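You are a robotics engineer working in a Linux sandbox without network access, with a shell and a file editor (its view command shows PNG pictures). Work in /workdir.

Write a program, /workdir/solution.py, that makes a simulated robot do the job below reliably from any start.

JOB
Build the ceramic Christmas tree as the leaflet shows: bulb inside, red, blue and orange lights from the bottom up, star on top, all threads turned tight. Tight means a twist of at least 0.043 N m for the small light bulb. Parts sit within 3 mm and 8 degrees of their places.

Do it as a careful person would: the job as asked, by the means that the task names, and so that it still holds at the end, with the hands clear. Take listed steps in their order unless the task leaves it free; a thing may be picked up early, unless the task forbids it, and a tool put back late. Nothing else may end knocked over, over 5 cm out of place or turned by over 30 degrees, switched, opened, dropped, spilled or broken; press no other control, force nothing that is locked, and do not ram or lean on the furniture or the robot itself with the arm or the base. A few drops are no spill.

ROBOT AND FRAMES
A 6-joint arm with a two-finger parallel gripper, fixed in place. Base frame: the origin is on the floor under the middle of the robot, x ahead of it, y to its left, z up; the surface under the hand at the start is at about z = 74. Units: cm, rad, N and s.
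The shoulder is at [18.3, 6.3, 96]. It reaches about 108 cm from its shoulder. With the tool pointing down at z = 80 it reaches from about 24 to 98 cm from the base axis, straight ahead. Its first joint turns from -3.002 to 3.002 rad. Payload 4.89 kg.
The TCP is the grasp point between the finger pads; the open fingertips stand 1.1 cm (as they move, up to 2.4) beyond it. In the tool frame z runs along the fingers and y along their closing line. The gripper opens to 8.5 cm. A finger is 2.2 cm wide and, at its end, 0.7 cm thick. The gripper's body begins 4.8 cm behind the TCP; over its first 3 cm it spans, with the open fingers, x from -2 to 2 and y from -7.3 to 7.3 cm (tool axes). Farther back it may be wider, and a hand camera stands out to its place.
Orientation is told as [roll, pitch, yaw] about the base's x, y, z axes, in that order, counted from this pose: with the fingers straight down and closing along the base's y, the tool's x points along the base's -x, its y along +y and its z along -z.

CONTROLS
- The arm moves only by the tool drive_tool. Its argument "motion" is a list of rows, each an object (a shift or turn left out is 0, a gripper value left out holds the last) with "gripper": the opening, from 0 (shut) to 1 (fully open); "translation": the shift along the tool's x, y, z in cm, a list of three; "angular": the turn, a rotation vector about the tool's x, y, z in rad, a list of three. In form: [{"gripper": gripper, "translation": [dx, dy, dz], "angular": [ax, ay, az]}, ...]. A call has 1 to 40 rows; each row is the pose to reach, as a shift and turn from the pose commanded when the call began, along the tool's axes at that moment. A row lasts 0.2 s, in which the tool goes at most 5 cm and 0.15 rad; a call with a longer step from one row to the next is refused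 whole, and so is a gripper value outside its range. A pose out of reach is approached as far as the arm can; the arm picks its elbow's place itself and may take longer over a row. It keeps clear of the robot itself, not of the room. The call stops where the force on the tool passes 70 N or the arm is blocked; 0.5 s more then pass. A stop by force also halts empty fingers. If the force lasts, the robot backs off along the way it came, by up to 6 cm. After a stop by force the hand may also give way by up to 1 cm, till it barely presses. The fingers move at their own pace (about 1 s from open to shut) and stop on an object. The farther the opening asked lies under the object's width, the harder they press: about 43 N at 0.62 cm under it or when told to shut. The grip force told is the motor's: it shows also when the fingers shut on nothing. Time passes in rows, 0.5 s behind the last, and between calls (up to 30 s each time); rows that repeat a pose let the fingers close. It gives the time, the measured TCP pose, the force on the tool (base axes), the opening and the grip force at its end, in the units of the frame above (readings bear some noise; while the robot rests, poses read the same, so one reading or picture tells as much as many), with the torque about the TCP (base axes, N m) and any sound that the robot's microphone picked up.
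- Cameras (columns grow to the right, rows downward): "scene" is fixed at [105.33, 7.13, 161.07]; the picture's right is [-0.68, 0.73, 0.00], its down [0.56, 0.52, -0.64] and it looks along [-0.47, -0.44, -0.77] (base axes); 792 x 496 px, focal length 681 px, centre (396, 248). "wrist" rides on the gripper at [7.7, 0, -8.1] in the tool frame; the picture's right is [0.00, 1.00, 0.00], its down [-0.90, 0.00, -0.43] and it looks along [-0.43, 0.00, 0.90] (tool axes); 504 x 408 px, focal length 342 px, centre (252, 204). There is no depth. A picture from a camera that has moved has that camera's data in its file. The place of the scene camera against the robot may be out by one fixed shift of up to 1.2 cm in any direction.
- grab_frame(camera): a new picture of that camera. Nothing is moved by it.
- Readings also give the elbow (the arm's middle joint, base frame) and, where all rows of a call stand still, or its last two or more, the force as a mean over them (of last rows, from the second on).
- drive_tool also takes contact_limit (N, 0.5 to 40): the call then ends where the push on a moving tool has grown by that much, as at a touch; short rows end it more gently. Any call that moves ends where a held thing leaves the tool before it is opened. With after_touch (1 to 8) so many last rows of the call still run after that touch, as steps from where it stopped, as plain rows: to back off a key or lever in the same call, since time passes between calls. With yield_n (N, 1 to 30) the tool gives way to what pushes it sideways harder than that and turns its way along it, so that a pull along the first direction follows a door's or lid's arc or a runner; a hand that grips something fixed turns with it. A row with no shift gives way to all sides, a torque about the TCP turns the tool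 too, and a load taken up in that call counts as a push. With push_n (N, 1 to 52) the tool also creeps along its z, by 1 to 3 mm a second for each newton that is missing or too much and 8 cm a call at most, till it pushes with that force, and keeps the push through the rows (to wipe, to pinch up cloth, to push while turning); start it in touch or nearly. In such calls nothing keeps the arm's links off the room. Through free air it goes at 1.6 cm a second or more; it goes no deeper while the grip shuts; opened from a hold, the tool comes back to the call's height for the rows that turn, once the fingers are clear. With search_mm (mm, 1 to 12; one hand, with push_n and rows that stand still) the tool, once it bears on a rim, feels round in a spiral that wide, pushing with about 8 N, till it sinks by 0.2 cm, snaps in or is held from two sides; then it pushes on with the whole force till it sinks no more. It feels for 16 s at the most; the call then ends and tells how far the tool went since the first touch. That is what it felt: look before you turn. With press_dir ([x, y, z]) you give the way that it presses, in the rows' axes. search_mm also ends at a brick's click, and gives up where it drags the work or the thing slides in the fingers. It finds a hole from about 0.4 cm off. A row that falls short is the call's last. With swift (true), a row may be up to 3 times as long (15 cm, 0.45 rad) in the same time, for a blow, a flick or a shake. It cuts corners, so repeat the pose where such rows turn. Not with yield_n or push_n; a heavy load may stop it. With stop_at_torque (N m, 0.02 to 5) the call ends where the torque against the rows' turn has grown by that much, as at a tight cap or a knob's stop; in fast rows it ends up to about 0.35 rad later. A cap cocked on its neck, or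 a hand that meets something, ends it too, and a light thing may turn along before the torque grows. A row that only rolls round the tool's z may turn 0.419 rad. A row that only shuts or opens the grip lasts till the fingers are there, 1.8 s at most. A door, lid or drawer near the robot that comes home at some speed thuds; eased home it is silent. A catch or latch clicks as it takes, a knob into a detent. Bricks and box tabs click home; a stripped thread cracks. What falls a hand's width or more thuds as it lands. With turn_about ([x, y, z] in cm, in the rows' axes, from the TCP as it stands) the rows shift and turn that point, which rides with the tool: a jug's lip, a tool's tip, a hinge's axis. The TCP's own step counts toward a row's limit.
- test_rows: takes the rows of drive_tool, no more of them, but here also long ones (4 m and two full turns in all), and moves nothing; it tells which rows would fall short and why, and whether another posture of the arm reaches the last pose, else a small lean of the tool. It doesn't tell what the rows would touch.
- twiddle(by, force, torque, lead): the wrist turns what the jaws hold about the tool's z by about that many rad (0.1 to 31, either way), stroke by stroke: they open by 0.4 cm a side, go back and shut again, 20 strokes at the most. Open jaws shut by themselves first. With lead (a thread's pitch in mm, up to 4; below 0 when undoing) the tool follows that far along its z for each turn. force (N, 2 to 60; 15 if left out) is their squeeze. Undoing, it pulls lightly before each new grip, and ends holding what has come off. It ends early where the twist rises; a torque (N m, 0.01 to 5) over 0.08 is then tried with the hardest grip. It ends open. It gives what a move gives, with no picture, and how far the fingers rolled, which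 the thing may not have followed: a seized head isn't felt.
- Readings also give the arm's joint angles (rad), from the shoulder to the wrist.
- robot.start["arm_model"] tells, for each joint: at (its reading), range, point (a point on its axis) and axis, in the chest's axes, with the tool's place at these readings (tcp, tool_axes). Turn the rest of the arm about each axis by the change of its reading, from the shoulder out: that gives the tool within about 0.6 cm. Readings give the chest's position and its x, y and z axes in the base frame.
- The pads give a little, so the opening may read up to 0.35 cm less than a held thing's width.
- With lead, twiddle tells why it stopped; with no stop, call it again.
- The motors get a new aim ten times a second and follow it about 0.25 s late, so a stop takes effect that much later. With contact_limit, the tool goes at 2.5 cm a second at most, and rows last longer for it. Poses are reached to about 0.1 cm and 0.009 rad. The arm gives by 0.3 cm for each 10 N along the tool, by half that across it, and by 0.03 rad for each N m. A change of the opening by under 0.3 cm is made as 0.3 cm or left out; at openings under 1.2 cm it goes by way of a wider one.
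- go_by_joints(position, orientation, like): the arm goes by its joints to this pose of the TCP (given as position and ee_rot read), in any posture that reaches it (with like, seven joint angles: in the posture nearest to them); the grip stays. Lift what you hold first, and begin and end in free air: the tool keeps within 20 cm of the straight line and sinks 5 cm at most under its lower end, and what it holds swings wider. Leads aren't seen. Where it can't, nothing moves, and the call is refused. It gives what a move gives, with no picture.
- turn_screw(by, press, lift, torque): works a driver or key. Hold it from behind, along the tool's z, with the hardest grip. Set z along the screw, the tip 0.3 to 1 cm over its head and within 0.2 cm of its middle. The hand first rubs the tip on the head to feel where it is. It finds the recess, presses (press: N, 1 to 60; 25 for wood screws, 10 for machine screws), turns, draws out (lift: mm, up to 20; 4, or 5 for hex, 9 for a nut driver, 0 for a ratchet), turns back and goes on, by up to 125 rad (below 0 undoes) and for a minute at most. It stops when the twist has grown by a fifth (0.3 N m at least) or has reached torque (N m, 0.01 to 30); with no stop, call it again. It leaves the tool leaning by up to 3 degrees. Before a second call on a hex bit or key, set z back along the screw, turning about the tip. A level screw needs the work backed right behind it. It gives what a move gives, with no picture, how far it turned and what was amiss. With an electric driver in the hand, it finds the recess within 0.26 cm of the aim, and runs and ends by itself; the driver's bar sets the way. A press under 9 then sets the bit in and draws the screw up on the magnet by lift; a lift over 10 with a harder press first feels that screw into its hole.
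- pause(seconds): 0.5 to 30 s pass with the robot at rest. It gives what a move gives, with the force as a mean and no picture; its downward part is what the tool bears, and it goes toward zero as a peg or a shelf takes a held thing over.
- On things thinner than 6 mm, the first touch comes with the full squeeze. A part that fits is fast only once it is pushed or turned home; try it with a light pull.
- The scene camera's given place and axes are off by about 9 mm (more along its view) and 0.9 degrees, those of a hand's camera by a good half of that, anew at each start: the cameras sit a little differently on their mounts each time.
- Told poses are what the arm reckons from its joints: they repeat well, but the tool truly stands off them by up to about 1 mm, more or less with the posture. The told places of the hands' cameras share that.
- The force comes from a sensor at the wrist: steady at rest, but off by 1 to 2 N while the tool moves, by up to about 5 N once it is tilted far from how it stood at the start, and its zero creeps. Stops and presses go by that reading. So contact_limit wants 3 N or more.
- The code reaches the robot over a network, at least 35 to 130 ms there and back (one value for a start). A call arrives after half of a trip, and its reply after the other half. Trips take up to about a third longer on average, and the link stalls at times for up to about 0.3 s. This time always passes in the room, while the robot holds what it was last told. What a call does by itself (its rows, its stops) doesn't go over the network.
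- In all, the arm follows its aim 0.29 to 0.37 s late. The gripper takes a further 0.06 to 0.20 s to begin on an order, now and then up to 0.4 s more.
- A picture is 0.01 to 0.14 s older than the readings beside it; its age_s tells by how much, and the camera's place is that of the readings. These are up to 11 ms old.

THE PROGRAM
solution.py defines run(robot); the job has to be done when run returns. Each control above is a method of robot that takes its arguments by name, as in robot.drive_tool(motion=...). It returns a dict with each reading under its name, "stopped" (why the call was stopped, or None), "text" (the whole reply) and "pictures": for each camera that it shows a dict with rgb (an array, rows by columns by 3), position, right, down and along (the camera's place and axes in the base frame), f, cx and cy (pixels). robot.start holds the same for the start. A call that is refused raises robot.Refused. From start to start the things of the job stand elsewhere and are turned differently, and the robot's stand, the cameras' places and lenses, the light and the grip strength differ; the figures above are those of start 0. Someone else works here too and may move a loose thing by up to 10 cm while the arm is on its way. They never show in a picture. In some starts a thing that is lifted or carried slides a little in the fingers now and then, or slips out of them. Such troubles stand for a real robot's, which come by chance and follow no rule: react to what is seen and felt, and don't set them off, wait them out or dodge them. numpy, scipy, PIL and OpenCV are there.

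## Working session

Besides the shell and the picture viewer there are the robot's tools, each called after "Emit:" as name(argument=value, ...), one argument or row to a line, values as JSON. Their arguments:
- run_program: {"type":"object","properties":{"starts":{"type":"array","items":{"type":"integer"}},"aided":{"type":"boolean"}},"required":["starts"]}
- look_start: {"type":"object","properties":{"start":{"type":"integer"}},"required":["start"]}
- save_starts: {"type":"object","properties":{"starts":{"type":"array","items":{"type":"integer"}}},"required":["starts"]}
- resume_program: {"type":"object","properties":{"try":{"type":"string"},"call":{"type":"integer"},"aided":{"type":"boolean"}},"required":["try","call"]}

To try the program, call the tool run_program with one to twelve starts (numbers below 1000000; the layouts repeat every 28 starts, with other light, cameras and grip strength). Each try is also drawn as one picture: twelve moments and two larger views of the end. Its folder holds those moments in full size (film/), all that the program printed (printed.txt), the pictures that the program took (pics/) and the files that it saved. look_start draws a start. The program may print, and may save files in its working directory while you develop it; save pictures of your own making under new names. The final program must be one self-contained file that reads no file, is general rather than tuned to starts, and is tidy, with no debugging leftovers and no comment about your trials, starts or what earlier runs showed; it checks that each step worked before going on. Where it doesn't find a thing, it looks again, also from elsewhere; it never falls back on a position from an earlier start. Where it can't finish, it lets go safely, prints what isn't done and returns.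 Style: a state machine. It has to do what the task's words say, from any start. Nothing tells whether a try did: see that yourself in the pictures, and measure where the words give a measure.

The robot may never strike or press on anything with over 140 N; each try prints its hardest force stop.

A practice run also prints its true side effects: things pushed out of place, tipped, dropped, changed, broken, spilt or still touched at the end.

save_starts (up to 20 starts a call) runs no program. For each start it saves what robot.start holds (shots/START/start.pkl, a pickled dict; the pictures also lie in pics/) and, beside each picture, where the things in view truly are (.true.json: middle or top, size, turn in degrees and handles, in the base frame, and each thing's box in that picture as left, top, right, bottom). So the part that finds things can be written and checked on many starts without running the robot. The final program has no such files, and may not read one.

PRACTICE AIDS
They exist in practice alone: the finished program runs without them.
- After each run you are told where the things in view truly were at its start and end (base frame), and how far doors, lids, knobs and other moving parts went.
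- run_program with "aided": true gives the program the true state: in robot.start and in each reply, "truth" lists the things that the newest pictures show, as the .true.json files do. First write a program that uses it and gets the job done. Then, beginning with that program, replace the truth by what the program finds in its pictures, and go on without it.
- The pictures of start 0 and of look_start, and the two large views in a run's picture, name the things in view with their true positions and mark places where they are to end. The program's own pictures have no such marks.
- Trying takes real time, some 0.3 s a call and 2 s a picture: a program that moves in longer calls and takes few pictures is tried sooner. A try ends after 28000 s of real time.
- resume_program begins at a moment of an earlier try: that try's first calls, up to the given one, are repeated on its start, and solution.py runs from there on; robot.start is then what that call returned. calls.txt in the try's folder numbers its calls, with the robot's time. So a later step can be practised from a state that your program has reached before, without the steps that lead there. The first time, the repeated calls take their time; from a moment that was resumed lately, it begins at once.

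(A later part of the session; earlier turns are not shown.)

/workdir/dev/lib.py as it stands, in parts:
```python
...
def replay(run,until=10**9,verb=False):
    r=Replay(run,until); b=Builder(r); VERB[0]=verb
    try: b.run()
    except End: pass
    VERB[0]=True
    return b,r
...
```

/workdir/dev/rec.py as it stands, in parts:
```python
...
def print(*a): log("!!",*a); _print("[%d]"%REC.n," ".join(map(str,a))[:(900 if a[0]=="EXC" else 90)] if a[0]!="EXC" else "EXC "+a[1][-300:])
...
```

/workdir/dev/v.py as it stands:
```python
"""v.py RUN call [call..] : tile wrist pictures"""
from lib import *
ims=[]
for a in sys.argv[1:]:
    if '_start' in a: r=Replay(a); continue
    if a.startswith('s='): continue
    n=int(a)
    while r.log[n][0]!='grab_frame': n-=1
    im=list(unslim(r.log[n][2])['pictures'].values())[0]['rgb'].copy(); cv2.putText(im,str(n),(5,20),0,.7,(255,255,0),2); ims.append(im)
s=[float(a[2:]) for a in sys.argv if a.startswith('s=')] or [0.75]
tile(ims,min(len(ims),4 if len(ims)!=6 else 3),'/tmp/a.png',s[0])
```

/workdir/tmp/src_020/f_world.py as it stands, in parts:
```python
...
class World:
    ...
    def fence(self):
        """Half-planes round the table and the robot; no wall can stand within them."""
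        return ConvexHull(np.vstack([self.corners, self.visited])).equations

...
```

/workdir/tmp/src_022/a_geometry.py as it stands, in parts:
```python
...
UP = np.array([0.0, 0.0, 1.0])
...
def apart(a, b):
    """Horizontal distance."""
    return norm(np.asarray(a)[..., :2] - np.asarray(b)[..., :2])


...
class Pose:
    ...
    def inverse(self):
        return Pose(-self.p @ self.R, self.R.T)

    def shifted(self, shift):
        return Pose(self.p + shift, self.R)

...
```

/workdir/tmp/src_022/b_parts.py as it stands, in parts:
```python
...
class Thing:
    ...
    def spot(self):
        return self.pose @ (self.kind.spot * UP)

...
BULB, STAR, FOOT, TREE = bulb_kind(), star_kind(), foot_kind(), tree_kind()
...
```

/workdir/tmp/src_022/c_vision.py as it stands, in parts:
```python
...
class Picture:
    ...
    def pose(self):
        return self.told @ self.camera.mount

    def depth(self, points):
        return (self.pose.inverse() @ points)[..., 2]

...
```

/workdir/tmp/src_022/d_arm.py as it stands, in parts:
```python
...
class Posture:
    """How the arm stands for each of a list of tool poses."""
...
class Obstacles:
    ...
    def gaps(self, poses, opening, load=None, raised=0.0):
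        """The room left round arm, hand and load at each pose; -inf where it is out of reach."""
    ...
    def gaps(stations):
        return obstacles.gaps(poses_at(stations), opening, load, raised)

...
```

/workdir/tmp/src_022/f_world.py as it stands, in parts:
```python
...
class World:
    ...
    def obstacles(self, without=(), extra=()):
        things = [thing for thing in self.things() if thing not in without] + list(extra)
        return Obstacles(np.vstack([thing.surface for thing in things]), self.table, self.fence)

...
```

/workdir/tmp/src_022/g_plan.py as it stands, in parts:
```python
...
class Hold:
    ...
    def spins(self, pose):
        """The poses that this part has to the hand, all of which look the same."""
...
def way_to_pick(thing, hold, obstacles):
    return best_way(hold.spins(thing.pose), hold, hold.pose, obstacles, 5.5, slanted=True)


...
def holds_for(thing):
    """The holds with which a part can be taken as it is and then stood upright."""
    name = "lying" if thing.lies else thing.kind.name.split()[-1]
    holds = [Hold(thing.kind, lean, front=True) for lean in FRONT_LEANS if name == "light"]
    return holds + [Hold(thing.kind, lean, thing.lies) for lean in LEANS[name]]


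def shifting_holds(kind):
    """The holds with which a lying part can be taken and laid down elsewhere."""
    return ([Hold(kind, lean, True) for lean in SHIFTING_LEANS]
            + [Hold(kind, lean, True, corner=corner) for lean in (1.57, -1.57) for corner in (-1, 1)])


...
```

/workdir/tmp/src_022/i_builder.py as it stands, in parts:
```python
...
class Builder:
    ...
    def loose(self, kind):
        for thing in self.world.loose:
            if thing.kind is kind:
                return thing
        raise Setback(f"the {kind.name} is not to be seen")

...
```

```bash
cd /workdir/dev && cat s.sh; cat lib.py; sed -n 1,200p ../runs/022_start18/log.txt | cut -c1-200 | head -50
```

```text
#!/bin/bash
# s.sh RUNPREFIX : brief of logs
for d in /workdir/runs/$1*; do echo "== $(basename $d) $(grep -c insert\  $d/log.txt) inserts, retries: $(grep 'insert ' $d/log.txt | awk '{split($0,a,"sunk "); split(a[2],b,"/"); if (b[1]<0.7) printf "%s %s %s; ",$1,$3,b[1]}')"; grep -E "!!|site|tree on foot|rolled|SLIP" $d/log.txt | cut -c1-${2:-130}; done
"""exec the parts into this namespace"""
import glob,sys,pickle,json,time
for _f in sorted(glob.glob('/workdir/src/[a-z]_*.py')):
    exec(compile(open(_f).read(),_f,'exec'))
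np.set_printoptions(precision=2,suppress=True,linewidth=170)
def tile(ims,cols,out,scale=1):
    ims=[cv2.resize(i,None,fx=scale,fy=scale,interpolation=cv2.INTER_AREA if scale<1 else cv2.INTER_CUBIC) for i in ims]
    h=max(i.shape[0] for i in ims); w=max(i.shape[1] for i in ims)
    o=np.zeros((-(-len(ims)//cols)*h,cols*w,3),np.uint8)
    for k,i in enumerate(ims): o[k//cols*h:k//cols*h+i.shape[0],k%cols*w:k%cols*w+i.shape[1]]=i
    cv2.imwrite(out,o[:,:,::-1])
def unslim(rep):
    rep=dict(rep)
    if rep.get('pictures'): rep['pictures']={k:{**v,'rgb':cv2.imdecode(v['rgb'],1)} for k,v in rep['pictures'].items()}
    return rep
def load(run):
    """returns camera, scene pictures, wrist pictures (with .truth .hand .call), truth of start"""
    log=pickle.load(open(f'/workdir/runs/{run}/log.pkl','rb')); cam,sc=Camera(),Camera(); S,W=[],[]; T={}
    for n,(name,kw,rep) in enumerate(log):
        if 'position' in rep: pose=Pose(rep['position'],Rotation.from_euler('xyz',rep['ee_rot']).as_matrix()@FINGERS_DOWN); op=float(np.clip(rep['opening'],0,8.5))
        for t in rep.get('truth',[]): T[(t['name'],tuple(np.round(t['centre'])))]=t
        if name=='grab_frame':
            rep=unslim(rep)
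            if 'scene' in rep['pictures']: S.append(Picture(rep['pictures']['scene'],sc))
            else:
                P=Picture(rep['pictures']['wrist'],cam,[pose@p for p in finger_pieces(op)]); P.hand=pose; P.call=n; P.truth=rep.get('truth'); W.append(P)
    sc.balance(S[:1]); cam.balance(W[:8])
    return cam,S,W,list(T.values())
def draw(P,things,im=None,col=(255,0,255)):
    im=P.rgb.copy() if im is None else im
    for th in things:
        if th.kind.outline:
            for _,px,_,_ in contour(P,th.kind.outline,th.pose):
                for u in px: cv2.circle(im,tuple(np.round(u).astype(int)),0,col,1)
    return im
VERB=[True]
class End(BaseException): pass
class Replay:
    """feeds recorded replies; raises End at call `until`"""
    class Refused(Exception): pass
    def __init__(s,run,until=10**9):
        s.log=pickle.load(open(f'/workdir/runs/{run}/log.pkl','rb')); s.n=0; s.until=min(until,len(s.log)-1); s.start=unslim(s.log[0][2]); s.warned=False
    def __getattr__(s,name):
        def call(**kw):
            if s.n>=s.until: s.next=(name,kw); raise End
            s.n+=1; nm,k,rep=s.log[s.n]
            if nm!=name: print('DIVERGED',s.n,nm,name); raise End
            if nm=='drive_tool' and not s.warned and (len(k['motion'])!=len(kw['motion']) or np.abs(np.array(k['motion'][-1].get('translation',0))-kw['motion'][-1].get('translation',0)).max()>0.3):
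                print('differs at',s.n); s.warned=True
            return unslim(rep)
        return call
    def truth(s,upto=None):
        T={}
        for n,(name,kw,rep) in enumerate(s.log[:upto or s.n+1]):
            for t in rep.get('truth') or []: T[(t['name'],tuple(np.round(np.array(t['centre'])/2)))]=t
        return list(T.values())
def log(*a):
    if VERB[0]: print('   log:',*a)
def replay(run,until=10**9,verb=False):
    r=Replay(run,until); b=Builder(r); VERB[0]=verb
    try: b.run()
    except End: pass
    VERB[0]=True
    return b,r
def surveyed(run):
    r=Replay(run); b=Builder(r); b.scout.survey(); return b,r
[0] STATE survey
[46] STATE decide
[46] site [ 64.25 -51.    74.01] foot [ 70.54 -51.74  74.04]
[46] STATE make_room
[60] held orange light [0.   0.03 0.02] turn -0.03 share 0.93
[64] insert orange light lean 0.4 miss [0. 0.] sunk 1.20/1.15 now [-0.    0.07] tilt 0.00 F [0.5 0.3 1.3]
[67] STATE decide
[67] STATE move_foot
[80] set_down foot [ 0.04 -0.04  0.04] tilt 0.00 F [ 0.6  0.1 -5.5]
[89] STATE decide
[89] STATE insert_bulb
[93] !! insert_bulb: the hand does not get at the bulb
[93] STATE recover
[93] STATE survey
[123] STATE decide
[123] STATE insert_bulb
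[127] !! insert_bulb: the hand does not get at the bulb
[127] STATE recover
[127] STATE survey
[165] STATE decide
[165] STATE insert_bulb
[169] !! insert_bulb: the hand does not get at the bulb
[169] STATE recover
[169] STATE survey
[205] STATE decide
[205] STATE insert_bulb
[209] !! insert_bulb: the hand does not get at the bulb
[210] !! Not done: bulb screwed tight, tree on its foot, red light (place 1), red light (place 2), red light (place 3), red light (place 4), blue light (place 5), blue light (place 6), blue light (pla
```

```bash
cd /workdir/dev && cat > q20.py <<'E'
from lib import *
b,r=replay('022_start18',93)
w=b.world
bulb=b.loose(BULB)
print('bulb',bulb.pose.p,bulb.pose.axis,bulb.spot)
print('board',w.board.pose.p,np.degrees(w.board.pose.yaw))
for t in w.blocks: print('block',t.pose.p,np.degrees(t.pose.yaw))
for t in w.loose: print(t.kind.name,t.spot, round(apart(t.spot,bulb.spot),1))
print(w.corners)
around=w.obstacles([bulb])
print('fence depth',w.fence.depth(bulb.spot[None]))
for h in holds_for(bulb)+shifting_holds(BULB):
    pl=h.spins(bulb.pose)[0]; hand=pl@h.pose.inverse()
    print(h.lean, h.contact, 'gap',around.gaps([hand,hand.shifted(5.5*UP)],h.opening), Posture([hand,hand.shifted(5.5*UP)]).spare, way_to_pick(bulb,h,around) is not None)
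E
python q20.py; python v.py 022_start18 90 92 s=1
```

```text
insert_bulb: the hand does not get at the bulb
bulb [ 27.04 -51.34  75.11] [-0.13  0.99 -0.  ] [ 26.6  -48.07  75.11]
board [ 41.55 -48.49  74.01] 0.1146609365801037
block [ 36.57 -63.03  74.05] 0.042974718975303826
block [ 45.03 -63.12  74.07] 80.99546894554034
red light [ 50.39 -69.25  76.16] 31.9
red light [ 38.04 -68.53  76.16] 23.4
red light [ 69.16 -61.7   76.16] 44.7
red light [ 61.67 -38.22  76.16] 36.4
blue light [ 40.   -76.82  76.16] 31.7
blue light [ 71.4  -71.35  76.16] 50.5
blue light [ 60.93 -34.5   76.16] 36.9
blue light [ 55.85 -35.57  76.16] 31.8
orange light [ 41.76 -70.53  76.16] 27.1
orange light [ 50.33 -32.45  76.16] 28.4
orange light [ 60.52 -65.53  76.16] 38.2
bulb [ 26.6  -48.07  75.11] 0.0
star [ 45.01 -63.04  78.46] 23.7
orange light [ 34.78 -43.5   77.  ] 9.4
[[ 136.75 -102.  ]
 [ 135.75  -46.5 ]
 [ 132.25  -37.  ]
 [ 112.75  -29.  ]
 [   5.75  -29.  ]
 [   5.75  -98.  ]]
fence depth [20.]
0.7 [-0.4   0.    1.75] gap [-inf -inf] [-2.68 -2.68] False
0.85 [-0.4   0.    1.74] gap [-inf -inf] [-2.67 -2.67] False
1.0 [-0.38  0.    1.72] gap [-inf -inf] [-2.66 -2.66] False
1.15 [-0.34  0.    1.69] gap [-inf -inf] [-2.67 -2.67] False
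0.7 [-0.4   0.    1.75] gap [-inf -inf] [-2.68 -2.68] False
1.0 [-0.38  0.    1.72] gap [-inf -inf] [-2.66 -2.66] False
1.3 [-0.28  0.    1.63] gap [-inf -inf] [-2.67 -2.67] False
1.57 [-0.07  0.    1.44] gap [-inf -inf] [-2.69 -2.69] False
1.9 [0.31 0.   1.66] gap [-inf -inf] [-2.73 -2.73] False
2.3 [0.4  0.   1.74] gap [-inf -inf] [-2.77 -2.77] False
-1.15 [0.34 0.   1.69] gap [-1.9 -1.9] [9.21 9.49] False
-1.57 [0.07 0.   1.44] gap [-1.51 -1.7 ] [18.87 19.87] False
-1.9 [-0.31  0.    1.66] gap [-0.9 -1.4] [26.3 26.3] False
-2.3 [-0.4   0.    1.74] gap [ 0.1 -0.4] [20.81 20.07] False
1.57 [-0.75  0.    1.83] gap [-inf -inf] [-2.69 -2.69] False
1.57 [0.75 0.   1.83] gap [-inf -inf] [-2.69 -2.69] False
-1.57 [-0.75  0.    1.83] gap [-1.4 -1.6] [18.11 19.18] False
-1.57 [0.75 0.   1.83] gap [-1.6 -1.3] [19.59 20.63] False
```

View /tmp/a.png

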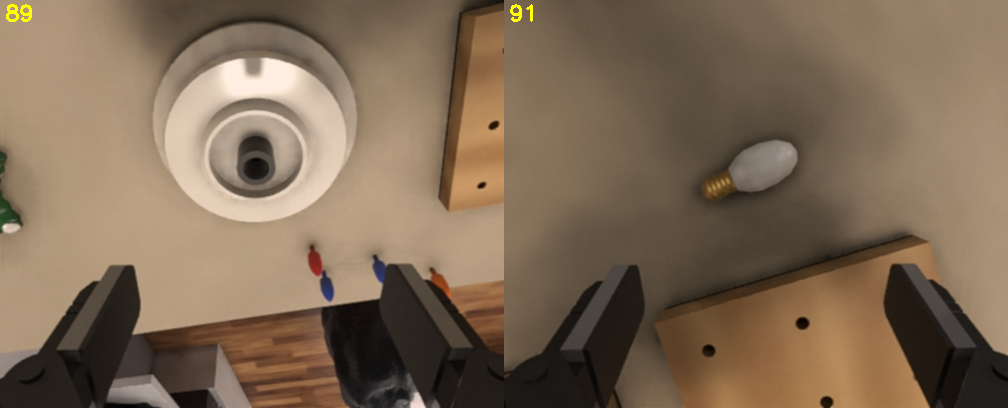

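```bash
cd /workdir && cat src/d_arm.py
```

```text
# ---------------------------------------------------------------------------------------------
# The room that the arm takes
# ---------------------------------------------------------------------------------------------

ARM_BASE = np.array([6.0, 0.0, 96.0])
UPPER_ARM, FOREARM = 42.5, 39.2
WRIST_SIDE, WRIST_BACK, HAND_LENGTH = 13.4, 10.0, 24.22
FULL_OPENING = 8.5
WRIST_CAMERA = Pose([7.7, 0.0, -8.1], np.array([[0.0, -0.902, -0.431], [1.0, 0.0, 0.0],
                                                [0.0, -0.431, 0.902]]))


def fingertip(opening):
    """How far the fingers stand out beyond the TCP."""
    return np.sqrt(5.7 ** 2 - (opening / 2 - 0.6) ** 2) - 3.3


def finger_pieces(opening):
    """Corner points of the convex pieces of both fingers, in the tool frame."""
    inner, tip = opening / 2, fingertip(opening)
    pad = [(inner, tip), (inner + 0.75, tip), (inner + 1.35, tip - 0.7), (inner, tip - 4.0),
           (inner + 1.35, tip - 4.0)]
    links = [(inner + 0.3, tip - 3.7), (inner + 3.5, tip - 4.0), (7.0, -6.0), (0.5, -6.0)]
    return [np.array([[x, side * y, z] for x in (-half, half) for y, z in piece])
            for side in (-1, 1) for piece, half in ((pad, 1.1), (links, 1.95))]


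@functools.lru_cache(maxsize=64)
def hand_balls(opening):
    """Spheres (x, y, z, radius) that cover the hand, in the tool frame."""
    inner, tip = opening / 2, fingertip(opening)
    knuckle, elbow = (inner + 2.6, tip - 4.9), (5.5 + 0.1 * opening, -6.2)
    finger = [((inner + 0.35, tip - 0.33), (inner + 0.35, tip - 3.4), 0.42, (-0.77, 0.0, 0.77)),
              ((inner + 0.85, tip - 1.2), (inner + 0.85, tip - 3.8), 0.6, (-0.58, 0.58)),
              ((inner + 1.2, tip - 4.6), knuckle, 1.15, (-1.1, 1.1)),
              (knuckle, elbow, 1.25, (-1.0, 1.0)),
              ((1.3, -6.0), (inner + 1.2, tip - 4.6), 1.15, (-1.1, 1.1)),
              ((1.2, -6.9), (4.8, -7.6), 2.4, (0.0,))]
    balls = [(x, side * y, z, radius) for start, end, radius, columns in finger
             for y, z in line(start, end, 1.3 * radius) for x in columns for side in (-1, 1)]
    balls += [(0.0, 0.0, z, 4.4) for z in (-11.2, -13.5)]
    balls += [(x, 0.0, z, 2.1) for x in (7.5, 9.0) for z in (-8.7, -10.2)] + [(5.2, 0, -12, 2.0)]
    balls += [(-4.2, y, z, 1.7) for y in (-0.9, 0.9) for z in (-8.9, -11.0)]
    return np.array(balls)


class Posture:
    """How the arm stands for each of a list of tool poses."""

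    LINK_RADIUS = 5.4

    def __init__(self, poses):
        self.p = np.array([pose.p for pose in poses])
        self.R = np.array([pose.R for pose in poses])
        axis = self.R[:, :, 2]
        wrist = self.p - HAND_LENGTH * axis
        distance = np.maximum(apart(wrist, ARM_BASE), WRIST_SIDE + 1.0)
        self.pan = bearing((wrist - ARM_BASE).T) - np.arcsin(WRIST_SIDE / distance)
        ahead = np.c_[np.cos(self.pan), np.sin(self.pan), np.zeros(len(poses))]
        left = np.cross(UP, ahead)
        back = unit(np.cross(left, axis))
        self.roll = np.arctan2(-np.sum(back * self.R[:, :, 1], 1), np.sum(back * self.R[:, :, 0], 1))
        corner = wrist + WRIST_BACK * back
        end = corner - WRIST_SIDE * left
        span = norm(end - ARM_BASE)
        rise = np.arctan2(end[:, 2] - ARM_BASE[2], np.sum((end - ARM_BASE) * ahead, 1)) + np.arccos(
            np.clip((UPPER_ARM ** 2 + span ** 2 - FOREARM ** 2) / (2 * UPPER_ARM * span), -1, 1))
        elbow = ARM_BASE + UPPER_ARM * (np.cos(rise)[:, None] * ahead + np.sin(rise)[:, None] * UP)
        self.links = np.stack([end + (elbow - end) * share for share in (0.15, 0.3, 0.45, 0.6)]
                              + [corner - left * step for step in (0.0, 4.5, 9.0, 14.0)]
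                              + [wrist + back * step for step in (5.0, 11.5)]
                              + [wrist + axis * step for step in (-1.5, 3.0, 7.0)], 1)
        # What is left, roughly in cm, before a joint limit or a singular posture is met.
        self.spare = np.min([UPPER_ARM + FOREARM - 0.6 - span, span - 22.0, distance - 24.0,
                             30.0 * (0.88 - np.abs(np.sum(axis * left, 1))),
                             15.0 * (2.95 - np.abs(self.roll))], 0)


class Fence:
    """The part of the floor plan in which no wall can stand: a union of convex areas."""

    CELL, MARGIN = 0.5, 1.0
    CORNER = ARM_BASE[:2] - 160.0

    def __init__(self, *areas):
        plan = np.zeros((640, 640), np.uint8)
        for points in areas:
            paint_hull(plan, (points - self.CORNER) / self.CELL)
        inside, outside = (cv2.distanceTransform(part, cv2.DIST_L2, 5) for part in (plan, 1 - plan))
        self.depths = (inside - outside) * self.CELL - self.MARGIN

    def depth(self, points):
        cells = np.clip((points[..., :2] - self.CORNER) / self.CELL + 0.5, 0, 639).astype(int)
        return self.depths[cells[..., 1], cells[..., 0]]


class Obstacles:
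    """Points on things, a level below which nothing may go, and a fence that keeps off walls."""

    FAR = 3.0

    def __init__(self, points, floor, fence):
        self.points, self.floor, self.fence = cKDTree(points), floor, fence

    def ball_gaps(self, centres, radii, raised=0.0):
        """The least gap for each row of spheres, up to FAR."""
        radii = np.broadcast_to(radii, centres.shape[1])
        gaps = np.minimum(centres[..., 2] - self.floor - raised, self.fence.depth(centres))
        for group in (radii < 1.5, radii >= 1.5):
            if group.any():
                gaps[:, group] = np.minimum(gaps[:, group], self.points.query(
                    centres[:, group], distance_upper_bound=radii[group].max() + self.FAR)[0])
        return np.minimum((gaps - radii).min(1), self.FAR)

    def gaps(self, poses, opening, load=None, raised=0.0):
        """The room left round arm, hand and load at each pose; -inf where it is out of reach."""
        posture, balls = Posture(poses), hand_balls(round(opening, 1))
        if load is not None:
            balls = np.vstack([balls, np.c_[load.pose @ load.kind.balls[:, :3],
                                            load.kind.balls[:, 3]]])
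        gaps, able = np.full(len(poses), -np.inf), posture.spare > 0
        if able.any():
            centres = posture.p[able, None] + balls[:, :3] @ posture.R[able].transpose(0, 2, 1)
            gaps[able] = np.minimum(self.ball_gaps(centres, balls[:, 3], raised),
                                    self.ball_gaps(posture.links[able], Posture.LINK_RADIUS, raised))
        return gaps

    def in_sight(self, eyes, targets, skip=1.5):
        """Whether each line of sight is free, up to `skip` before its target."""
        eyes, targets = np.broadcast_arrays(np.atleast_2d(eyes), np.atleast_2d(targets))
        steps = np.arange(skip, 30.0, 0.7)[:, None]
        spots = targets[:, None] + unit(eyes - targets)[:, None] * steps
        blocked = np.isfinite(self.points.query(spots, distance_upper_bound=0.55)[0])
        return ~(blocked & (steps[:, 0] < norm(eyes - targets)[:, None])).any(1)


# ---------------------------------------------------------------------------------------------
# Paths. A station is (x, y, z, heading, lean, side lean), the heading unwound as the wrist is.
# ---------------------------------------------------------------------------------------------

def station(pose):
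    posture = Posture([pose])
    heading, pitch, side = Rotation.from_matrix(pose.R @ FINGERS_DOWN).as_euler("ZYX")
    unwound = posture.pan[0] - posture.roll[0]
    return np.r_[pose.p, unwound + wrap(heading - unwound), -pitch, side]


def poses_at(stations):
    turns = Rotation.from_euler("ZYX", stations[:, 3:] * [1.0, -1.0, 1.0]).as_matrix()
    return [Pose(place, turn @ FINGERS_DOWN) for place, turn in zip(stations[:, :3], turns)]


def effort(a, b):
    """About how far the parts of the hand move between stations."""
    return norm((a - b) * [1.0, 1.0, 1.0, 9.0, 20.0, 20.0])


def detour_stations(start, goal, table, keep_lean):
    """Stations over both ends and round the middle of a way."""
    stations = []
    for end in (start, goal):
        inward = np.r_[unit((ARM_BASE - end[:3]) * [1.0, 1.0, 0.0]), 0.0, 0.0, 0.0]
        back = np.r_[-poses_at(end[None])[0].axis, 0.0, 0.0, 0.0]
        stations += [end + back * step for step in (4.0, 10.0)]
        stations += [end + np.eye(6)[2] * rise + inward * rise * slope
                     for rise in (2.5, 5.0, 9.0, 14.0, 20.0, 28.0) for slope in (0.0, 0.5)]
    spread = np.random.default_rng(0)
    for _ in range(110):
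        middle = start + (goal - start) * spread.uniform()
        middle[:2] += spread.normal(0.0, 11.0, 2)
        middle[2] = max(middle[2], table + spread.uniform(8.0, 36.0))
        if not keep_lean:
            middle[3] = start[3] + (goal[3] - start[3]) * spread.uniform()
            middle[4:] *= spread.integers(2)
        stations.append(middle)
    return np.array(stations)


def find_path(start, goal, obstacles, opening, load=None):
    """Stations that lead from one pose to another with room to spare, or None."""
    ends = np.array([station(start), station(goal)])
    keep_lean = load is not None and load.kind in (TREE, FOOT)

    def gaps(stations):
        return obstacles.gaps(poses_at(stations), opening, load, raised)

    def roomy(stations, margin):
        """Near a tight end less room is asked for."""
        away = effort(stations[:, None], ends)
        needed = np.minimum(at_ends + 0.5 * away, 0.85 * np.maximum(at_ends, 0) + 0.1 * away) - 0.1
        return (gaps(stations) >= np.minimum(needed.min(1), margin)) | (away[:, 0] < 1.5)

    bare = Obstacles(ARM_BASE[None], obstacles.floor, obstacles.fence)
    raised = np.clip(bare.gaps([start, goal], opening, load).min() - 0.5, 0.0, 2.5)
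    at_ends = gaps(ends)
    if not np.isfinite(at_ends[1]):
        return None
    at_ends[0] = at_ends[0] if np.isfinite(at_ends[0]) else 0.5
    detours = detour_stations(*ends, obstacles.floor, keep_lean)
    for margin in (2.0, 0.7):
        nodes = np.vstack([ends, detours[roomy(detours, margin)]])
        costs, passed = effort(nodes[:, None], nodes) + 6.0, set()
        for _ in range(300):
            lengths, towards = dijkstra(costs, indices=1, return_predecessors=True)
            if not np.isfinite(lengths[0]):
                break
            way = [0]
            while way[-1] != 1:
                way.append(towards[way[-1]])
            for a, b in zip(way, way[1:]):
                count = int(effort(nodes[a], nodes[b]) / 1.2) + 2
                if (a, b) not in passed and not roomy(np.linspace(nodes[a], nodes[b], count),
                                                      margin).all():
                    costs[a, b] = costs[b, a] = np.inf
                    break
                passed.add((a, b))
            else:
                return nodes[way]
    return None


# ---------------------------------------------------------------------------------------------
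# The arm
# ---------------------------------------------------------------------------------------------

class Arm:
    """Moves the hand, takes pictures and keeps the newest readings."""

    def __init__(self, robot):
        self.robot = robot
        self.camera, self.scene_camera = Camera(), Camera()
        self.load = None        # the Thing in the fingers, its pose in the tool frame
        self.aim = None         # the tool axes last commanded
        self.note(robot.start)

    def note(self, reply):
        turn = Rotation.from_euler("xyz", reply["ee_rot"]).as_matrix()
        self.pose = Pose(reply["position"], turn @ FINGERS_DOWN)
        self.opening = float(np.clip(reply["opening"], 0.0, FULL_OPENING))
        self.force = np.array(reply.get("mean force", reply["contact_force"]), float)
        if self.aim is None or norm(rotation_vector(self.aim.T @ self.pose.R)) > 0.012:
            self.aim = self.pose.R
        return reply

    def follow(self, stations, pace, touch=None):
        """Go straight from station to station, `pace` cm a row. True if ended by a touch."""
        poses = []
        for a, b in zip(stations, stations[1:]):
            count = int(max(norm((b - a)[:3]) / pace,
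                            np.abs(b - a)[3:].sum() / min(0.135, 0.05 * pace))) + 1
            poses += poses_at(np.linspace(a, b, count + 1)[1:])
            poses += poses[-1:]
        poses += poses[-1:]
        origin = Pose(self.pose.p, self.aim)
        options = {} if touch is None else {"contact_limit": touch}
        while poses:
            rows = []
            while poses and len(rows) < 40 and (not rows or norm(np.array(rows[-1]["angular"])) < 2.8):
                last = poses.pop(0)
                step = origin.inverse() @ last
                rows.append({"translation": step.p.tolist(),
                             "angular": rotation_vector(step.R).tolist()})
            origin, self.aim = last, last.R
            stop = self.note(self.robot.drive_tool(motion=rows, **options))["stopped"]
            if stop and touch is not None and "as was asked" in stop:
                return True
            if stop:
                raise Setback("the arm stopped: " + stop)
        return False

    def move(self, goal, pace=1.5, touch=None):
        return self.follow([station(Pose(self.pose.p, self.aim)), station(goal)], pace, touch)

    def shift(self, offset, pace=1.5, touch=None):
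        return self.move(Pose(self.pose.p + offset, self.aim), pace, touch=touch)

    def travel(self, goal, obstacles, opening=None):
        if not self.try_travel(goal, obstacles, opening):
            raise Setback("no free way for the arm")

    def try_travel(self, goal, obstacles, opening=None):
        """Go to a pose by a way that keeps clear of everything; False if there is none."""
        if opening is not None and opening < self.opening - 0.3:
            self.grip(opening)
        path = find_path(self.pose, goal, obstacles, self.opening, self.load)
        if path is None:
            return False
        heavy = self.load is not None and self.load.kind in (TREE, FOOT)
        self.follow(path, 1.8 if heavy else 4.4 if self.load is None else 3.5)
        if opening is not None and opening > self.opening + 0.3:
            self.grip(opening)
        return True

    def grip(self, opening):
        self.note(self.robot.drive_tool(motion=[{"gripper": opening / FULL_OPENING}] * 2))

    def picture(self):
        data = self.robot.grab_frame(camera="wrist")["pictures"]["wrist"]
        return Picture(data, self.camera, [self.pose @ piece for piece in finger_pieces(self.opening)])

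    def scene_picture(self):
        return Picture(self.robot.grab_frame(camera="scene")["pictures"]["scene"], self.scene_camera)
```

```bash
cd /workdir/dev && ./s.sh 022 170 | grep -v site; awk -F'[][]' '$2>150 && $2<300' ../runs/022_start13/log.txt | cut -c1-190; python tr.py 022 2>&1 | tail -30
```

```text
== 022_start1 21 inserts, retries: [530] orange 0.26; 
[272] tree on foot [ 0.06 -0.18  3.55] tilt 0.003
[577] !! The tree is built.
== 022_start10 17 inserts, retries: 
[210] tree on foot [0.02 0.02 3.55] tilt 0.001
[524] !! The tree is built.
== 022_start13 28 inserts, retries: [134] tree 0.49; [142] tree 0.52; [150] tree 0.53; [158] tree 0.41; [166] tree 0.44; [174] tree 0.54; [182] tree 0.49; [190] tree 0.51; [199] tree 0.43; [207] tree 0.43; [217] tree 0.42; [226] tree 0.49; [234] tree 0.53; 
[235] !! place_tree: the tree does not go into its place
[312] tree on foot [-0.03  0.03  3.55] tilt 0.001
[609] !! The tree is built.
== 022_start14 19 inserts, retries: [229] red 0.23; [236] red 0.32; [245] red 0.29; 
[162] tree on foot [-0.11 -0.12  3.56] tilt 0.002
[480] !! The tree is built.
== 022_start18 1 inserts, retries: 
[93] !! insert_bulb: the hand does not get at the bulb
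[127] !! insert_bulb: the hand does not get at the bulb
[169] !! insert_bulb: the hand does not get at the bulb
[209] !! insert_bulb: the hand does not get at the bulb
[210] !! Not done: bulb screwed tight, tree on its foot, red light (place 1), red light (place 2), red light (place 3), red light (place 4), blue light (place 5), blue li
== 022_start6 15 inserts, retries: 
[161] tree on foot [ 0.07 -0.03  3.56] tilt 0.002
[455] !! The tree is built.
[158] insert tree lean 0.6 miss [0.   0.17] sunk 0.41/1.15 now [-0.04  0.21] tilt 0.00 F [ 0.9 -1.6 -2.1]
[166] insert tree lean 0.6 miss [-0.17  0.  ] sunk 0.44/1.15 now [-0.15 -0.11] tilt 0.00 F [ 0.7 -0.2 -3.1]
[174] insert tree lean 0.6 miss [-0.   -0.17] sunk 0.54/1.15 now [ 0.16 -0.25] tilt 0.00 F [-0.8  0.  -3.1]
[182] insert tree lean 0.6 miss [0.36 0.  ] sunk 0.49/1.15 now [ 0.42 -0.09] tilt 0.01 F [-1.9 -0.9 -2.7]
[190] insert tree lean 0.6 miss [0.22 0.28] sunk 0.51/1.15 now [0.18 0.16] tilt 0.00 F [-0.3 -0.7 -3. ]
[199] insert tree lean 0.6 miss [-0.08  0.35] sunk 0.43/1.15 now [-0.08  0.24] tilt 0.00 F [-0.2 -1.2 -2.4]
[207] insert tree lean 0.6 miss [-0.32  0.16] sunk 0.43/1.15 now [-0.26  0.17] tilt 0.00 F [ 0.9 -1.1 -1.9]
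[217] insert tree lean 0.6 miss [-0.32 -0.16] sunk 0.42/1.15 now [-0.22 -0.2 ] tilt 0.00 F [ 0.8 -0.2 -3.4]
[226] insert tree lean 0.6 miss [-0.08 -0.35] sunk 0.49/1.15 now [-0.02 -0.36] tilt 0.00 F [ 0.5  0.4 -2.1]
[234] insert tree lean 0.6 miss [ 0.22 -0.28] sunk 0.53/1.15 now [ 0.26 -0.24] tilt 0.01 F [-0.7  0.2 -2.4]
[235] !! place_tree: the tree does not go into its place
[235] STATE recover
[240] set_down tree [0.05 0.12 0.74] tilt 0.00 F [-0.7  0.  -1.9]
[242] STATE survey
[283] STATE decide
[283] STATE place_tree
== 022_start1
== 022_start10
== 022_start13
   [128] slide ceramic tree [0.46 0.13 0.42] world [-0.06  0.18 -0.6 ] tilt 0 op 2.64
   [236] slide ceramic tree [ 0.21 -0.04 -0.07] world [-0.2   0.09 -0.06] tilt 1 op 2.64
== 022_start14
== 022_start18
== 022_start6
```

```bash
cd /workdir && cat src/e_find.py && sed -n 1,400p src/b_parts.py
```

```text
# ---------------------------------------------------------------------------------------------
# Finding the large things
# ---------------------------------------------------------------------------------------------

def frame_points(length, width, z, count):
    """Points round a rectangle, clear of its corners."""
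    shares = np.linspace(-0.38, 0.38, count)
    return np.array([[side * length / 2, share * width, z] for side in (-1, 1) for share in shares]
                    + [[share * length, side * width / 2, z] for side in (-1, 1) for share in shares])


# What is to be seen on and round each thing: (points, colour, weight), the weights adding to one.
SIGNS = {
    TREE: [(ring(7.0, 1.0, 8), "green", 0.35), (ring(4.0, 9.0, 8), "green", 0.25),
           (ring(1.5, 15.0, 4), "green", 0.15), (ring(0.5, 19.0, 4), "green", 0.25),
           (ring(3.5, 20.0, 8), "green", -0.25), (ring(11.5, 1.0, 8), "green", -0.3)],
    FOOT: [(ring(4.8, 3.0, 10), "white", 0.35), (ring(6.5, 1.0, 10), "white", 0.2),
           (ring(0.4, 5.0, 4), "dark", 0.2), (ring(9.0, 1.0, 12), "table", 0.25)],
    BOARD: [(frame_points(16.3, 12.7, 2.0, 4), "wood", 0.45), (ring(3.5, 2.0, 6), "wood", 0.2),
            (frame_points(20.5, 17.0, 2.0, 4), "table", 0.35)],
    BLOCK: [(frame_points(4.6, 4.6, 2.0, 3), "wood", 0.6),
            (frame_points(8.0, 8.0, 2.0, 3), "table", 0.4)],
    LEAFLET: [(np.array([on_leaflet(*place) for place in LEAFLET_TREES]), "green", 0.7),
              (np.array([on_leaflet(*place) for place in LEAFLET_BLANKS]), "paper", 0.3)],
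}


class Chart:
    """A plan of the table on which pictures vote for the colour at each place and height."""

    CELL = 0.5

    def __init__(self, pictures, table, corners):
        self.pictures, self.table, self.votes = pictures, table, {}
        low, high = corners.min(0) - 8.0, corners.max(0) + 8.0
        self.cells = np.stack(np.meshgrid(*map(np.arange, low, high, [self.CELL] * 2)), -1)

    def share(self, colour, height):
        """The share of the pictures in which each cell has the colour at this height."""
        key = colour, round(height * 2) / 2
        if key not in self.votes:
            points = np.dstack([self.cells, np.full(self.cells.shape[:2], self.table + key[1])])
            hits, shown = np.zeros((2, *self.cells.shape[:2]), np.float32)
            for picture in self.pictures:
                pixels = picture.project(points)
                seen = picture.open_at(pixels) & (picture.depth(points) > 3.0)
                shown += seen
                hits += seen & picture.lookup(picture.mask(colour), pixels)
            self.votes[key] = (hits + 0.1) / (shown + 0.4)
        return self.votes[key]

    def outline(self):
        """Corners of the table top, as far as it has been seen; None if it is not in view."""
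        top = cv2.morphologyEx((self.share("table", 0.0) > 0.45).astype(np.uint8), cv2.MORPH_OPEN,
                               np.ones((9, 9), np.uint8))
        count, labels, stats, _ = cv2.connectedComponentsWithStats(top)
        if count < 2:
            return None
        cells = self.cells[labels == 1 + np.argmax(stats[1:, 4])].astype(np.float32)
        return cv2.approxPolyDP(cv2.convexHull(cells), 1.0, True)[:, 0].astype(float)

    def search(self, kind, yaws, avoid=()):
        """The pose at which the signs of a thing fit best, and their score (0 to 1)."""
        free = np.ones(self.cells.shape[:2], bool)
        for place, radius in avoid:
            free &= apart(self.cells, place) > radius
        best = -1.0, None
        for yaw in yaws:
            score = np.zeros(free.shape, np.float32)
            for points, colour, weight in SIGNS[kind]:
                for x, y, z in upright((0.0, 0.0, 0.0), yaw) @ points:
                    shift = np.float32([[1, 0, -x / self.CELL], [0, 1, -y / self.CELL]])
                    score += weight / len(points) * cv2.warpAffine(self.share(colour, z), shift,
                                                                   free.shape[::-1])
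            score = cv2.GaussianBlur(score, (0, 0), 1.0) * free
            cell = np.unravel_index(np.argmax(score), score.shape)
            if score[cell] > best[0]:
                best = score[cell], upright((*self.cells[cell], self.table), yaw)
        return best[::-1]


def dot_sightings(pictures, pattern, place, diameter):
    """The dark dots in each picture that are about as large as a hole near this place."""
    sightings = []
    for picture in pictures:
        pixels, sizes = picture.dots()
        sizes = sizes * picture.depth(place) / picture.focal
        fitting = (sizes > 0.5 * diameter) & (sizes < 1.9 * diameter)
        sightings.append((picture, pixels[fitting], np.arange(len(pattern))))
    return sightings


def calibrate(camera, board, pictures):
    """Fit the camera's mount and the board's pose together to the holes of the board."""
    def unpack(values):
        camera.mount = Pose(values[:3], rotation(values[3:6]))
        return upright(board.p + values[6:9], board.yaw + values[9])

    def errors(values):
        holes = unpack(values) @ BOARD_HOLES
        return np.concatenate([(picture.project(holes[indices]) - pixels).ravel()
                               for picture, indices, pixels in pairs] + [0.3 * values[:6] / slack])

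    slack = np.array([0.5, 0.5, 0.5, 0.01, 0.01, 0.01])
    sightings = dot_sightings(pictures, BOARD_HOLES, board.p, 2 * BOARD_HOLE_RADIUS)
    state = np.r_[camera.mount.p, rotation_vector(camera.mount.R), np.zeros(4)]
    for tolerance in (2.0, 0.8, 0.3):
        pairs = pair_up(unpack(state) @ BOARD_HOLES, sightings, tolerance)
        state = least_squares(errors, state, loss="soft_l1", f_scale=0.5, x_scale="jac").x
    misses = errors(state)[:-6]
    return unpack(state), len(misses) >= 90 and np.median(np.abs(misses)) < 0.4


ON_TABLE = np.array([1.0, 1.0, 0.02, 1e-3, 1e-3, 0.1])      # slack of a thing that stands flat


def measure_flat(thing, pictures, slack=ON_TABLE, reach=7.0):
    """Fit the outline of a thing that stands on the table; returns the pose and its fit."""
    corners = thing.pose @ np.vstack([piece for piece, _ in thing.kind.outline])
    pictures = [picture for picture in pictures
                if picture.depth(corners).min() > 5.0 and picture.shows(corners).any()]
    return fit_shape(thing.kind.outline, thing.pose, pictures, slack, reach)


def measure_board(pose, pictures):
    """The board's pose from its holes, and how many sightings of them there were."""
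    sightings = dot_sightings(pictures, BOARD_HOLES, pose.p, 2 * BOARD_HOLE_RADIUS)
    pose, pairs = fit_pattern(BOARD_HOLES, pose, sightings, ON_TABLE, (1.5, 0.5, 0.3))
    return pose, sum(len(indices) for _, indices, _ in pairs)


def tree_sightings(pictures, place):
    """The pattern of the tree's sockets and lights, and where the pictures show such things."""
    sockets = np.array([socket for _, socket in SOCKETS])
    sightings = dot_sightings(pictures, sockets, place + 8.0 * UP, 2 * SOCKET_RADIUS)
    for colour, kind in LIGHTS.items():
        indices = [len(sockets) + k for k, socket in enumerate(SOCKETS) if socket[0] == colour]
        sightings += [(picture, picture.patches(colour)[0], indices) for picture in pictures]
    return np.vstack([sockets, sockets + (kind.spot - kind.stem) * UP]), sightings


def measure_tree(rough, heights, pictures, within=4.5):
    """The upright tree's pose near a place, and how many sockets were seen to agree with it."""
    pattern, sightings = tree_sightings(pictures, rough)
    offsets = np.arange(-within, within + 0.1, 0.5)
    guesses = [upright((rough[0] + x, rough[1] + y, z), yaw) for x in offsets for y in offsets
               for z in heights for yaw in np.arange(0.0, np.pi / 2, 0.07)]
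    guess = guesses[np.argmax(match_pattern(pattern, guesses, sightings, 0.7))]
    pose, pairs = fit_pattern(pattern, guess, sightings, np.array([1, 1, 0.3, 0.015, 0.015, 0.2]))
    return pose, sum(len(indices) for _, indices, _ in pairs)


def shows_colour(part, pictures):
    """Whether most of the pictures have the part's colour at its middle."""
    colour = "brass" if part.kind is STAR else part.kind.colour     # edge on, the star is pale
    return colour_share(colour, part.spot + ring(0.2, 0.0, 6), pictures) > 0.4


def socket_is_empty(foot, pictures):
    """Whether the pictures look into the dark mouth of the foot's socket."""
    return colour_share("dark", foot @ ring(0.55, SOCKET_HEIGHT + 0.3, 12), pictures) > 0.4


def find_hole(picture, hole):
    """Where the picture shows the mouth of a hole."""
    mouth = hole.mouth
    if hole.colour and colour_share(hole.colour, mouth + ring(0.9, -0.3, 12), [picture]) < 0.6:
        raise Setback("the hole is not where it was")
    if hole.radius is None:
        return mouth
    pixels = dot_sightings([picture], [mouth], mouth, 2 * hole.radius)[0][1]
    places = [place for place in picture.on_plane(pixels, mouth[2]) if apart(place, mouth) < 0.7]
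    return min(places, key=lambda place: apart(place, mouth), default=mouth)


def measure_held(kind, taken, last, hand, picture):
    """The pose of a small part that was `taken` so, and may have slid down or swivelled since."""
    pivot, sideways = taken @ (kind.grip_at * UP), hand.R[:, 1]
    frame = Pose(pivot, np.c_[unit(np.cross(sideways, UP)), sideways, UP])
    pose, share = fit_shape(kind.outline, taken, [picture], (1e-4, 0.05, 0.3, 1e-4, 0.15, 1e-4),
                            10.0, frame, last)
    turn = rotation_vector(pose.R @ taken.R.T) @ sideways
    if abs(turn) < (0.08 if kind in LIGHTS.values() else 0.2):
        pose, share = fit_shape(kind.outline, taken, [picture], (1e-4, 0.05, 0.3, 1e-4, 1e-4, 1e-4),
                                10.0, frame)
    log('held', kind.name, (pose @ (kind.grip_at * UP) - pivot) @ frame.R, 'turn %.2f share %.2f' % (turn, share))
    return pose


# ---------------------------------------------------------------------------------------------
# The parts. Each has its origin at its lower end and its z axis upward, as it is when built in.
# ---------------------------------------------------------------------------------------------

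class Kind:
    """What a part looks like, what room it takes and how it is held."""

    def __init__(self, name, surface, outline=(), colour=None, spot=0.0, area=(0.0, 0.0),
                 grip_at=0.0, room=2.0, width=0.0, squeeze=0.0, balls=(), stem=0.0, weight=0.0):
        self.name = name
        self.surface = surface      # points on its surface
        self.outline = outline      # convex pieces as (corner points, colour)
        self.colour = colour        # the colour by which it is found
        self.spot = spot            # height of the middle of that colour
        self.area = area            # least and most of that colour that a camera sees, cm^2
        self.grip_at = grip_at      # height at which the pads take it
        self.room = room            # how far below that the pads may reach
        self.width = width          # opening when held
        self.squeeze = squeeze      # opening asked for to hold it
        self.balls = np.array(balls, float).reshape(-1, 4)  # spheres that cover it when carried
        self.stem = stem            # length of the end that goes into a hole
        self.weight = weight


class Thing:
    """A part at a place."""

    def __init__(self, kind, pose):
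        self.kind = kind
        self.pose = pose

    @property
    def spot(self):
        return self.pose @ (self.kind.spot * UP)

    @property
    def grip_point(self):
        return self.pose @ (self.kind.grip_at * UP)

    @property
    def surface(self):
        return self.pose @ self.kind.surface

    @property
    def lies(self):
        return self.pose.tilt > 0.9


def light_kind(colour):
    stem = [(0.2, 0.0), (0.24, 0.1), (0.24, 1.2)]
    head = [(0.52, 1.15), (0.6, 1.6), (0.63, 2.1), (0.58, 2.6), (0.42, 3.15), (0.22, 3.58),
            (0.04, 3.8)]
    return Kind(colour + " light", shell(stem + head, 0.35),
                [(rings(head), colour), (rings(stem), colour)], colour, spot=2.15,
                area=(0.5, 4.6), grip_at=2.15, room=0.75, width=1.28, squeeze=0.75, stem=1.15,
                balls=[(0, 0, 0.3, 0.3), (0, 0, 0.8, 0.3), (0, 0, 1.8, 0.7), (0, 0, 3.0, 0.7)])


def bulb_kind():
    thread = [(0.25, 0.0), (0.55, 0.3), (0.6, 0.6), (0.6, 1.6)]
    glass = [(0.62, 1.6), (1.0, 2.2), (1.19, 3.0), (1.19, 3.6), (1.0, 4.4), (0.62, 4.95),
             (0.1, 5.2)]
    return Kind("bulb", shell(thread + glass, 0.4),
                [(rings(glass), "white"), (rings(thread), "brass")], "white", spot=3.3,
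                area=(2.5, 10.0), grip_at=3.15, width=2.2, squeeze=1.85, stem=0.9,
                balls=[(0, 0, 0.6, 0.65), (0, 0, 1.4, 0.7), (0, 0, 2.8, 1.2), (0, 0, 4.0, 1.2)])


def star_kind():
    """The star lies in its own x-z plane."""
    middle = 4.2 * UP
    stalk = [(0.5, 1.2), (0.6, 1.5), (0.6, 2.6), (0.35, 3.3)]
    pin = [(0.22, 0.0), (0.27, 0.1), (0.27, 1.25)]
    hub = [middle + [0.0, 0.55, 0.0], middle - [0.0, 0.55, 0.0]]

    def corner(step, radius):
        return middle + radius * np.array([np.sin(step * np.pi / 5), 0, np.cos(step * np.pi / 5)])

    rays = [np.array([corner(k - 1, 1.05), corner(k, 2.5), corner(k + 1, 1.05)] + hub)
            for k in range(0, 10, 2)]
    edges = [line(ray[1], other, 0.4) for ray in rays for other in ray]
    return Kind("star", np.vstack(edges + [shell(pin + stalk, 0.4)]),
                [(piece, "yellow") for piece in rays + [rings(stalk), rings(pin)]], "yellow",
                spot=3.7, area=(1.5, 12.0), grip_at=2.35, room=0.7, width=1.2, squeeze=0.6, stem=1.25,
                balls=[(0, 0, 0.35, 0.35), (0, 0, 1.8, 0.7), (0, 0, 4.2, 2.5)])


SEAT_HEIGHT = 3.55      # the foot's shoulder, which the tree stands on
SOCKET_HEIGHT = 5.7     # rim of the bulb's socket
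THREAD_LENGTH = 1.6     # how deep the bulb sits when it is screwed home
FOOT_RADIUS = 7.2


def foot_kind():
    body = [(7.1, 0.0), (FOOT_RADIUS, 0.9), (6.0, SEAT_HEIGHT)]
    top = [(3.35, SEAT_HEIGHT), (3.1, 4.7), (2.8, 4.7), (2.8, 3.6)]
    socket = [(1.2, 3.6), (1.2, SOCKET_HEIGHT)]
    return Kind("foot", shell(body + top + socket + [(0.7, SOCKET_HEIGHT)], 0.5),
                [(rings(body), "white"), (rings(socket), "dark")],
                grip_at=5.1, room=0.7, width=2.4, weight=8.5,
                balls=[(*point, 1.4) for radius in (2.0, 4.0, 6.0) for point in ring(radius, 1.4, 18)])


TREE_HEIGHT = 19.9
TREE_RADIUS = 9.4
TIERS = {"red": (8.27, 3.6, 0.0), "blue": (6.28, 8.64, np.pi / 8),
         "orange": (4.38, 13.24, np.pi / 4)}   # radius, height and bearing of the first socket
SOCKETS = [(colour, radius * level(angle + k * np.pi / 2) + z * UP)
           for colour, (radius, z, angle) in TIERS.items() for k in range(4)]
SOCKET_RADIUS = 0.42


def tree_kind():
    """Four cones of eight branches each, every other one turned by half a branch."""
    surface = [shell([(1.3, 16.4), (1.3, TREE_HEIGHT), (0.6, TREE_HEIGHT)], 0.45)]
    for tier, (radius, low, high) in enumerate([(TREE_RADIUS, 0.0, 5.2), (7.35, 4.8, 10.0),
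                                                (5.4, 9.5, 14.4), (3.2, 14.0, 16.8)]):
        for z in line([low], [high], 0.4)[:, 0]:
            corners = ring(radius - max(z - low - 0.9, 0.0) / 1.08, z, 16)
            corners[1 - tier % 2::2, :2] *= 0.79
            surface += [line(a, b, 0.45)[1:] for a, b in zip(corners, np.roll(corners, 1, 0))]
    surface += [place + shell([(0.8, -2.5), (0.75, 0.05)], 0.5) for _, place in SOCKETS]
    neck = rings([(1.28, 17.3), (1.28, 19.7), (1.1, TREE_HEIGHT)])
    crown = rings([(2.7, 15.2), (1.35, 17.5)])
    balls = [(*point, 2.2) for point in ring(7.4, 2.0, 16)]
    balls += [(0, 0, 6.5, 6.5), (0, 0, 11.0, 5.5), (0, 0, 2.0, 2.0)]
    return Kind("tree", np.vstack(surface), [(neck, "green"), (crown, "green")],
                grip_at=18.9, width=2.64, balls=balls, stem=1.15, weight=5.8)


WOOD_HEIGHT = 2.0
BOARD_HOLES = np.array([[x, y, WOOD_HEIGHT] for x in (-6.75, -2.25, 2.25, 6.75)
                        for y in (-5.0, 0.0, 5.0)])
BOARD_HOLE_RADIUS = 0.35
LEAFLET_SLOPE = np.array([0.0, np.cos(1.08), np.sin(1.08)])
LEAFLET_TREES = [(13.1, 4.1), (0.0, 4.0), (-13.2, 12.6), (0.0, 12.6), (13.2, 11.5), (13.2, 21.0)]
LEAFLET_BLANKS = [(x, up) for x in (-18.5, -6.6, 6.6, 19.0) for up in (4.0, 12.6)]


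def on_leaflet(across, up):
    return np.array([across, 0.0, 0.0]) + up * LEAFLET_SLOPE


LEAFLET_FACE = np.vstack([line(on_leaflet(x, 0.0), on_leaflet(x, 30.0), 0.75)
                          for x in np.linspace(-21.0, 21.0, 57)])


def leaflet_kind():
    """Its origin is the middle of the lower edge; it leans back along its own y."""
    stand = [line([x, y, 0.0], [x, y, 1.8 * min(y, 14.0)], 2.0)
             for x in (-21.0, 21.0) for y in np.arange(2.0, 20.0, 2.0)]
    corners = np.array([on_leaflet(x, up) for x in (-21.0, 21.0) for up in (0.0, 29.7)])
    return Kind("leaflet", np.vstack([LEAFLET_FACE] + stand), [(corners, "white")])


LIGHTS = {colour: light_kind(colour) for colour in TIERS}
BULB, STAR, FOOT, TREE = bulb_kind(), star_kind(), foot_kind(), tree_kind()
SMALL_KINDS = [*LIGHTS.values(), BULB, STAR]
BOARD = Kind("board", slab(17.9, 14.3, WOOD_HEIGHT))
BLOCK = Kind("block", slab(6.0, 6.0, WOOD_HEIGHT), [(slab(6.0, 6.0, WOOD_HEIGHT, 6.0), "wood")])
LEAFLET = leaflet_kind()
```

```bash
cd /workdir/dev && python v.py 022_start13 122 128 133 s=1; grep -n "def \|^class " ../src/c_vision.py ../src/a_geometry.py | cut -c1-150
```

```text
../src/c_vision.py:12:def chroma(image):
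../src/c_vision.py:17:def sample(image, pixels):
../src/c_vision.py:23:def paint_hull(canvas, pixels):
../src/c_vision.py:28:class Camera:
../src/c_vision.py:31:    def __init__(self):
../src/c_vision.py:35:    def balance(self, pictures):
../src/c_vision.py:51:class Picture:
../src/c_vision.py:54:    def __init__(self, data, camera, fingers=()):
../src/c_vision.py:66:    def forget(self):
../src/c_vision.py:70:    def pose(self):
../src/c_vision.py:73:    def depth(self, points):
../src/c_vision.py:76:    def project(self, points):
../src/c_vision.py:80:    def rays(self, pixels):
../src/c_vision.py:84:    def on_plane(self, pixels, z):
../src/c_vision.py:88:    def lookup(self, image, pixels):
../src/c_vision.py:92:    def open_at(self, pixels, margin=2):
../src/c_vision.py:97:    def shows(self, points, margin=2):
../src/c_vision.py:100:    def balanced(self):
../src/c_vision.py:103:    def mask(self, colour):
../src/c_vision.py:123:    def contrast(self, colour):
../src/c_vision.py:129:    def patches(self, colour):
../src/c_vision.py:139:    def dots(self):
../src/c_vision.py:171:def contour(picture, outline, pose):
../src/c_vision.py:195:def edge_offsets(picture, pixels, normals, colour, reach):
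../src/c_vision.py:211:def fit_shape(outline, pose, pictures, slack, reach=6.0, frame=None, start=None):
../src/c_vision.py:224:    def placed(values):
../src/c_vision.py:252:def overlap(outline, pose, pictures):
../src/c_vision.py:271:def colour_share(colour, points, pictures):
../src/c_vision.py:276:def shows_colours(outline, pose, pictures):
../src/c_vision.py:285:def crossing(eyes, rays):
../src/c_vision.py:291:def triangulate(kind, pictures, lowest, highest):
../src/c_vision.py:304:    def misses(place):
../src/c_vision.py:329:def resting_axes(kind):
../src/c_vision.py:338:def measure_small(kind, place, pictures, floor):
../src/c_vision.py:352:def match_pattern(pattern, poses, sightings, tolerance):
../src/c_vision.py:367:def pair_up(points, sightings, tolerance):
../src/c_vision.py:380:def fit_pattern(pattern, pose, sightings, slack, tolerances=(0.6, 0.3)):
../src/c_vision.py:382:    def placed(values):
../src/c_vision.py:385:    def errors(values):
../src/a_geometry.py:20:class Setback(Exception):
../src/a_geometry.py:32:def norm(vectors):
../src/a_geometry.py:36:def unit(vectors):
../src/a_geometry.py:41:def wrap(angle, period=2 * np.pi):
../src/a_geometry.py:45:def bearing(vector):
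../src/a_geometry.py:49:def level(angle):
../src/a_geometry.py:54:def apart(a, b):
../src/a_geometry.py:59:def depth_within(corners, points):
../src/a_geometry.py:65:def angle_between(a, b):
../src/a_geometry.py:69:def rotation(vector):
../src/a_geometry.py:73:def rotation_vector(matrix):
../src/a_geometry.py:77:def swing(start, end):
../src/a_geometry.py:82:def hand_axes(heading, lean=0.0):
../src/a_geometry.py:87:class Pose:
../src/a_geometry.py:90:    def __init__(self, p=(0.0, 0.0, 0.0), R=None):
../src/a_geometry.py:94:    def __matmul__(self, other):
../src/a_geometry.py:99:    def inverse(self):
../src/a_geometry.py:102:    def shifted(self, shift):
../src/a_geometry.py:105:    def turned(self, matrix, pivot):
../src/a_geometry.py:109:    def axis(self):
../src/a_geometry.py:113:    def tilt(self):
../src/a_geometry.py:117:    def yaw(self):
../src/a_geometry.py:121:def upright(position, yaw=0.0):
../src/a_geometry.py:125:def line(start, end, spacing):
../src/a_geometry.py:130:def ring(radius, z, count=28):
../src/a_geometry.py:135:def rings(profile):
../src/a_geometry.py:140:def shell(profile, spacing):
../src/a_geometry.py:146:def slab(length, width, height, spacing=0.5):
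```

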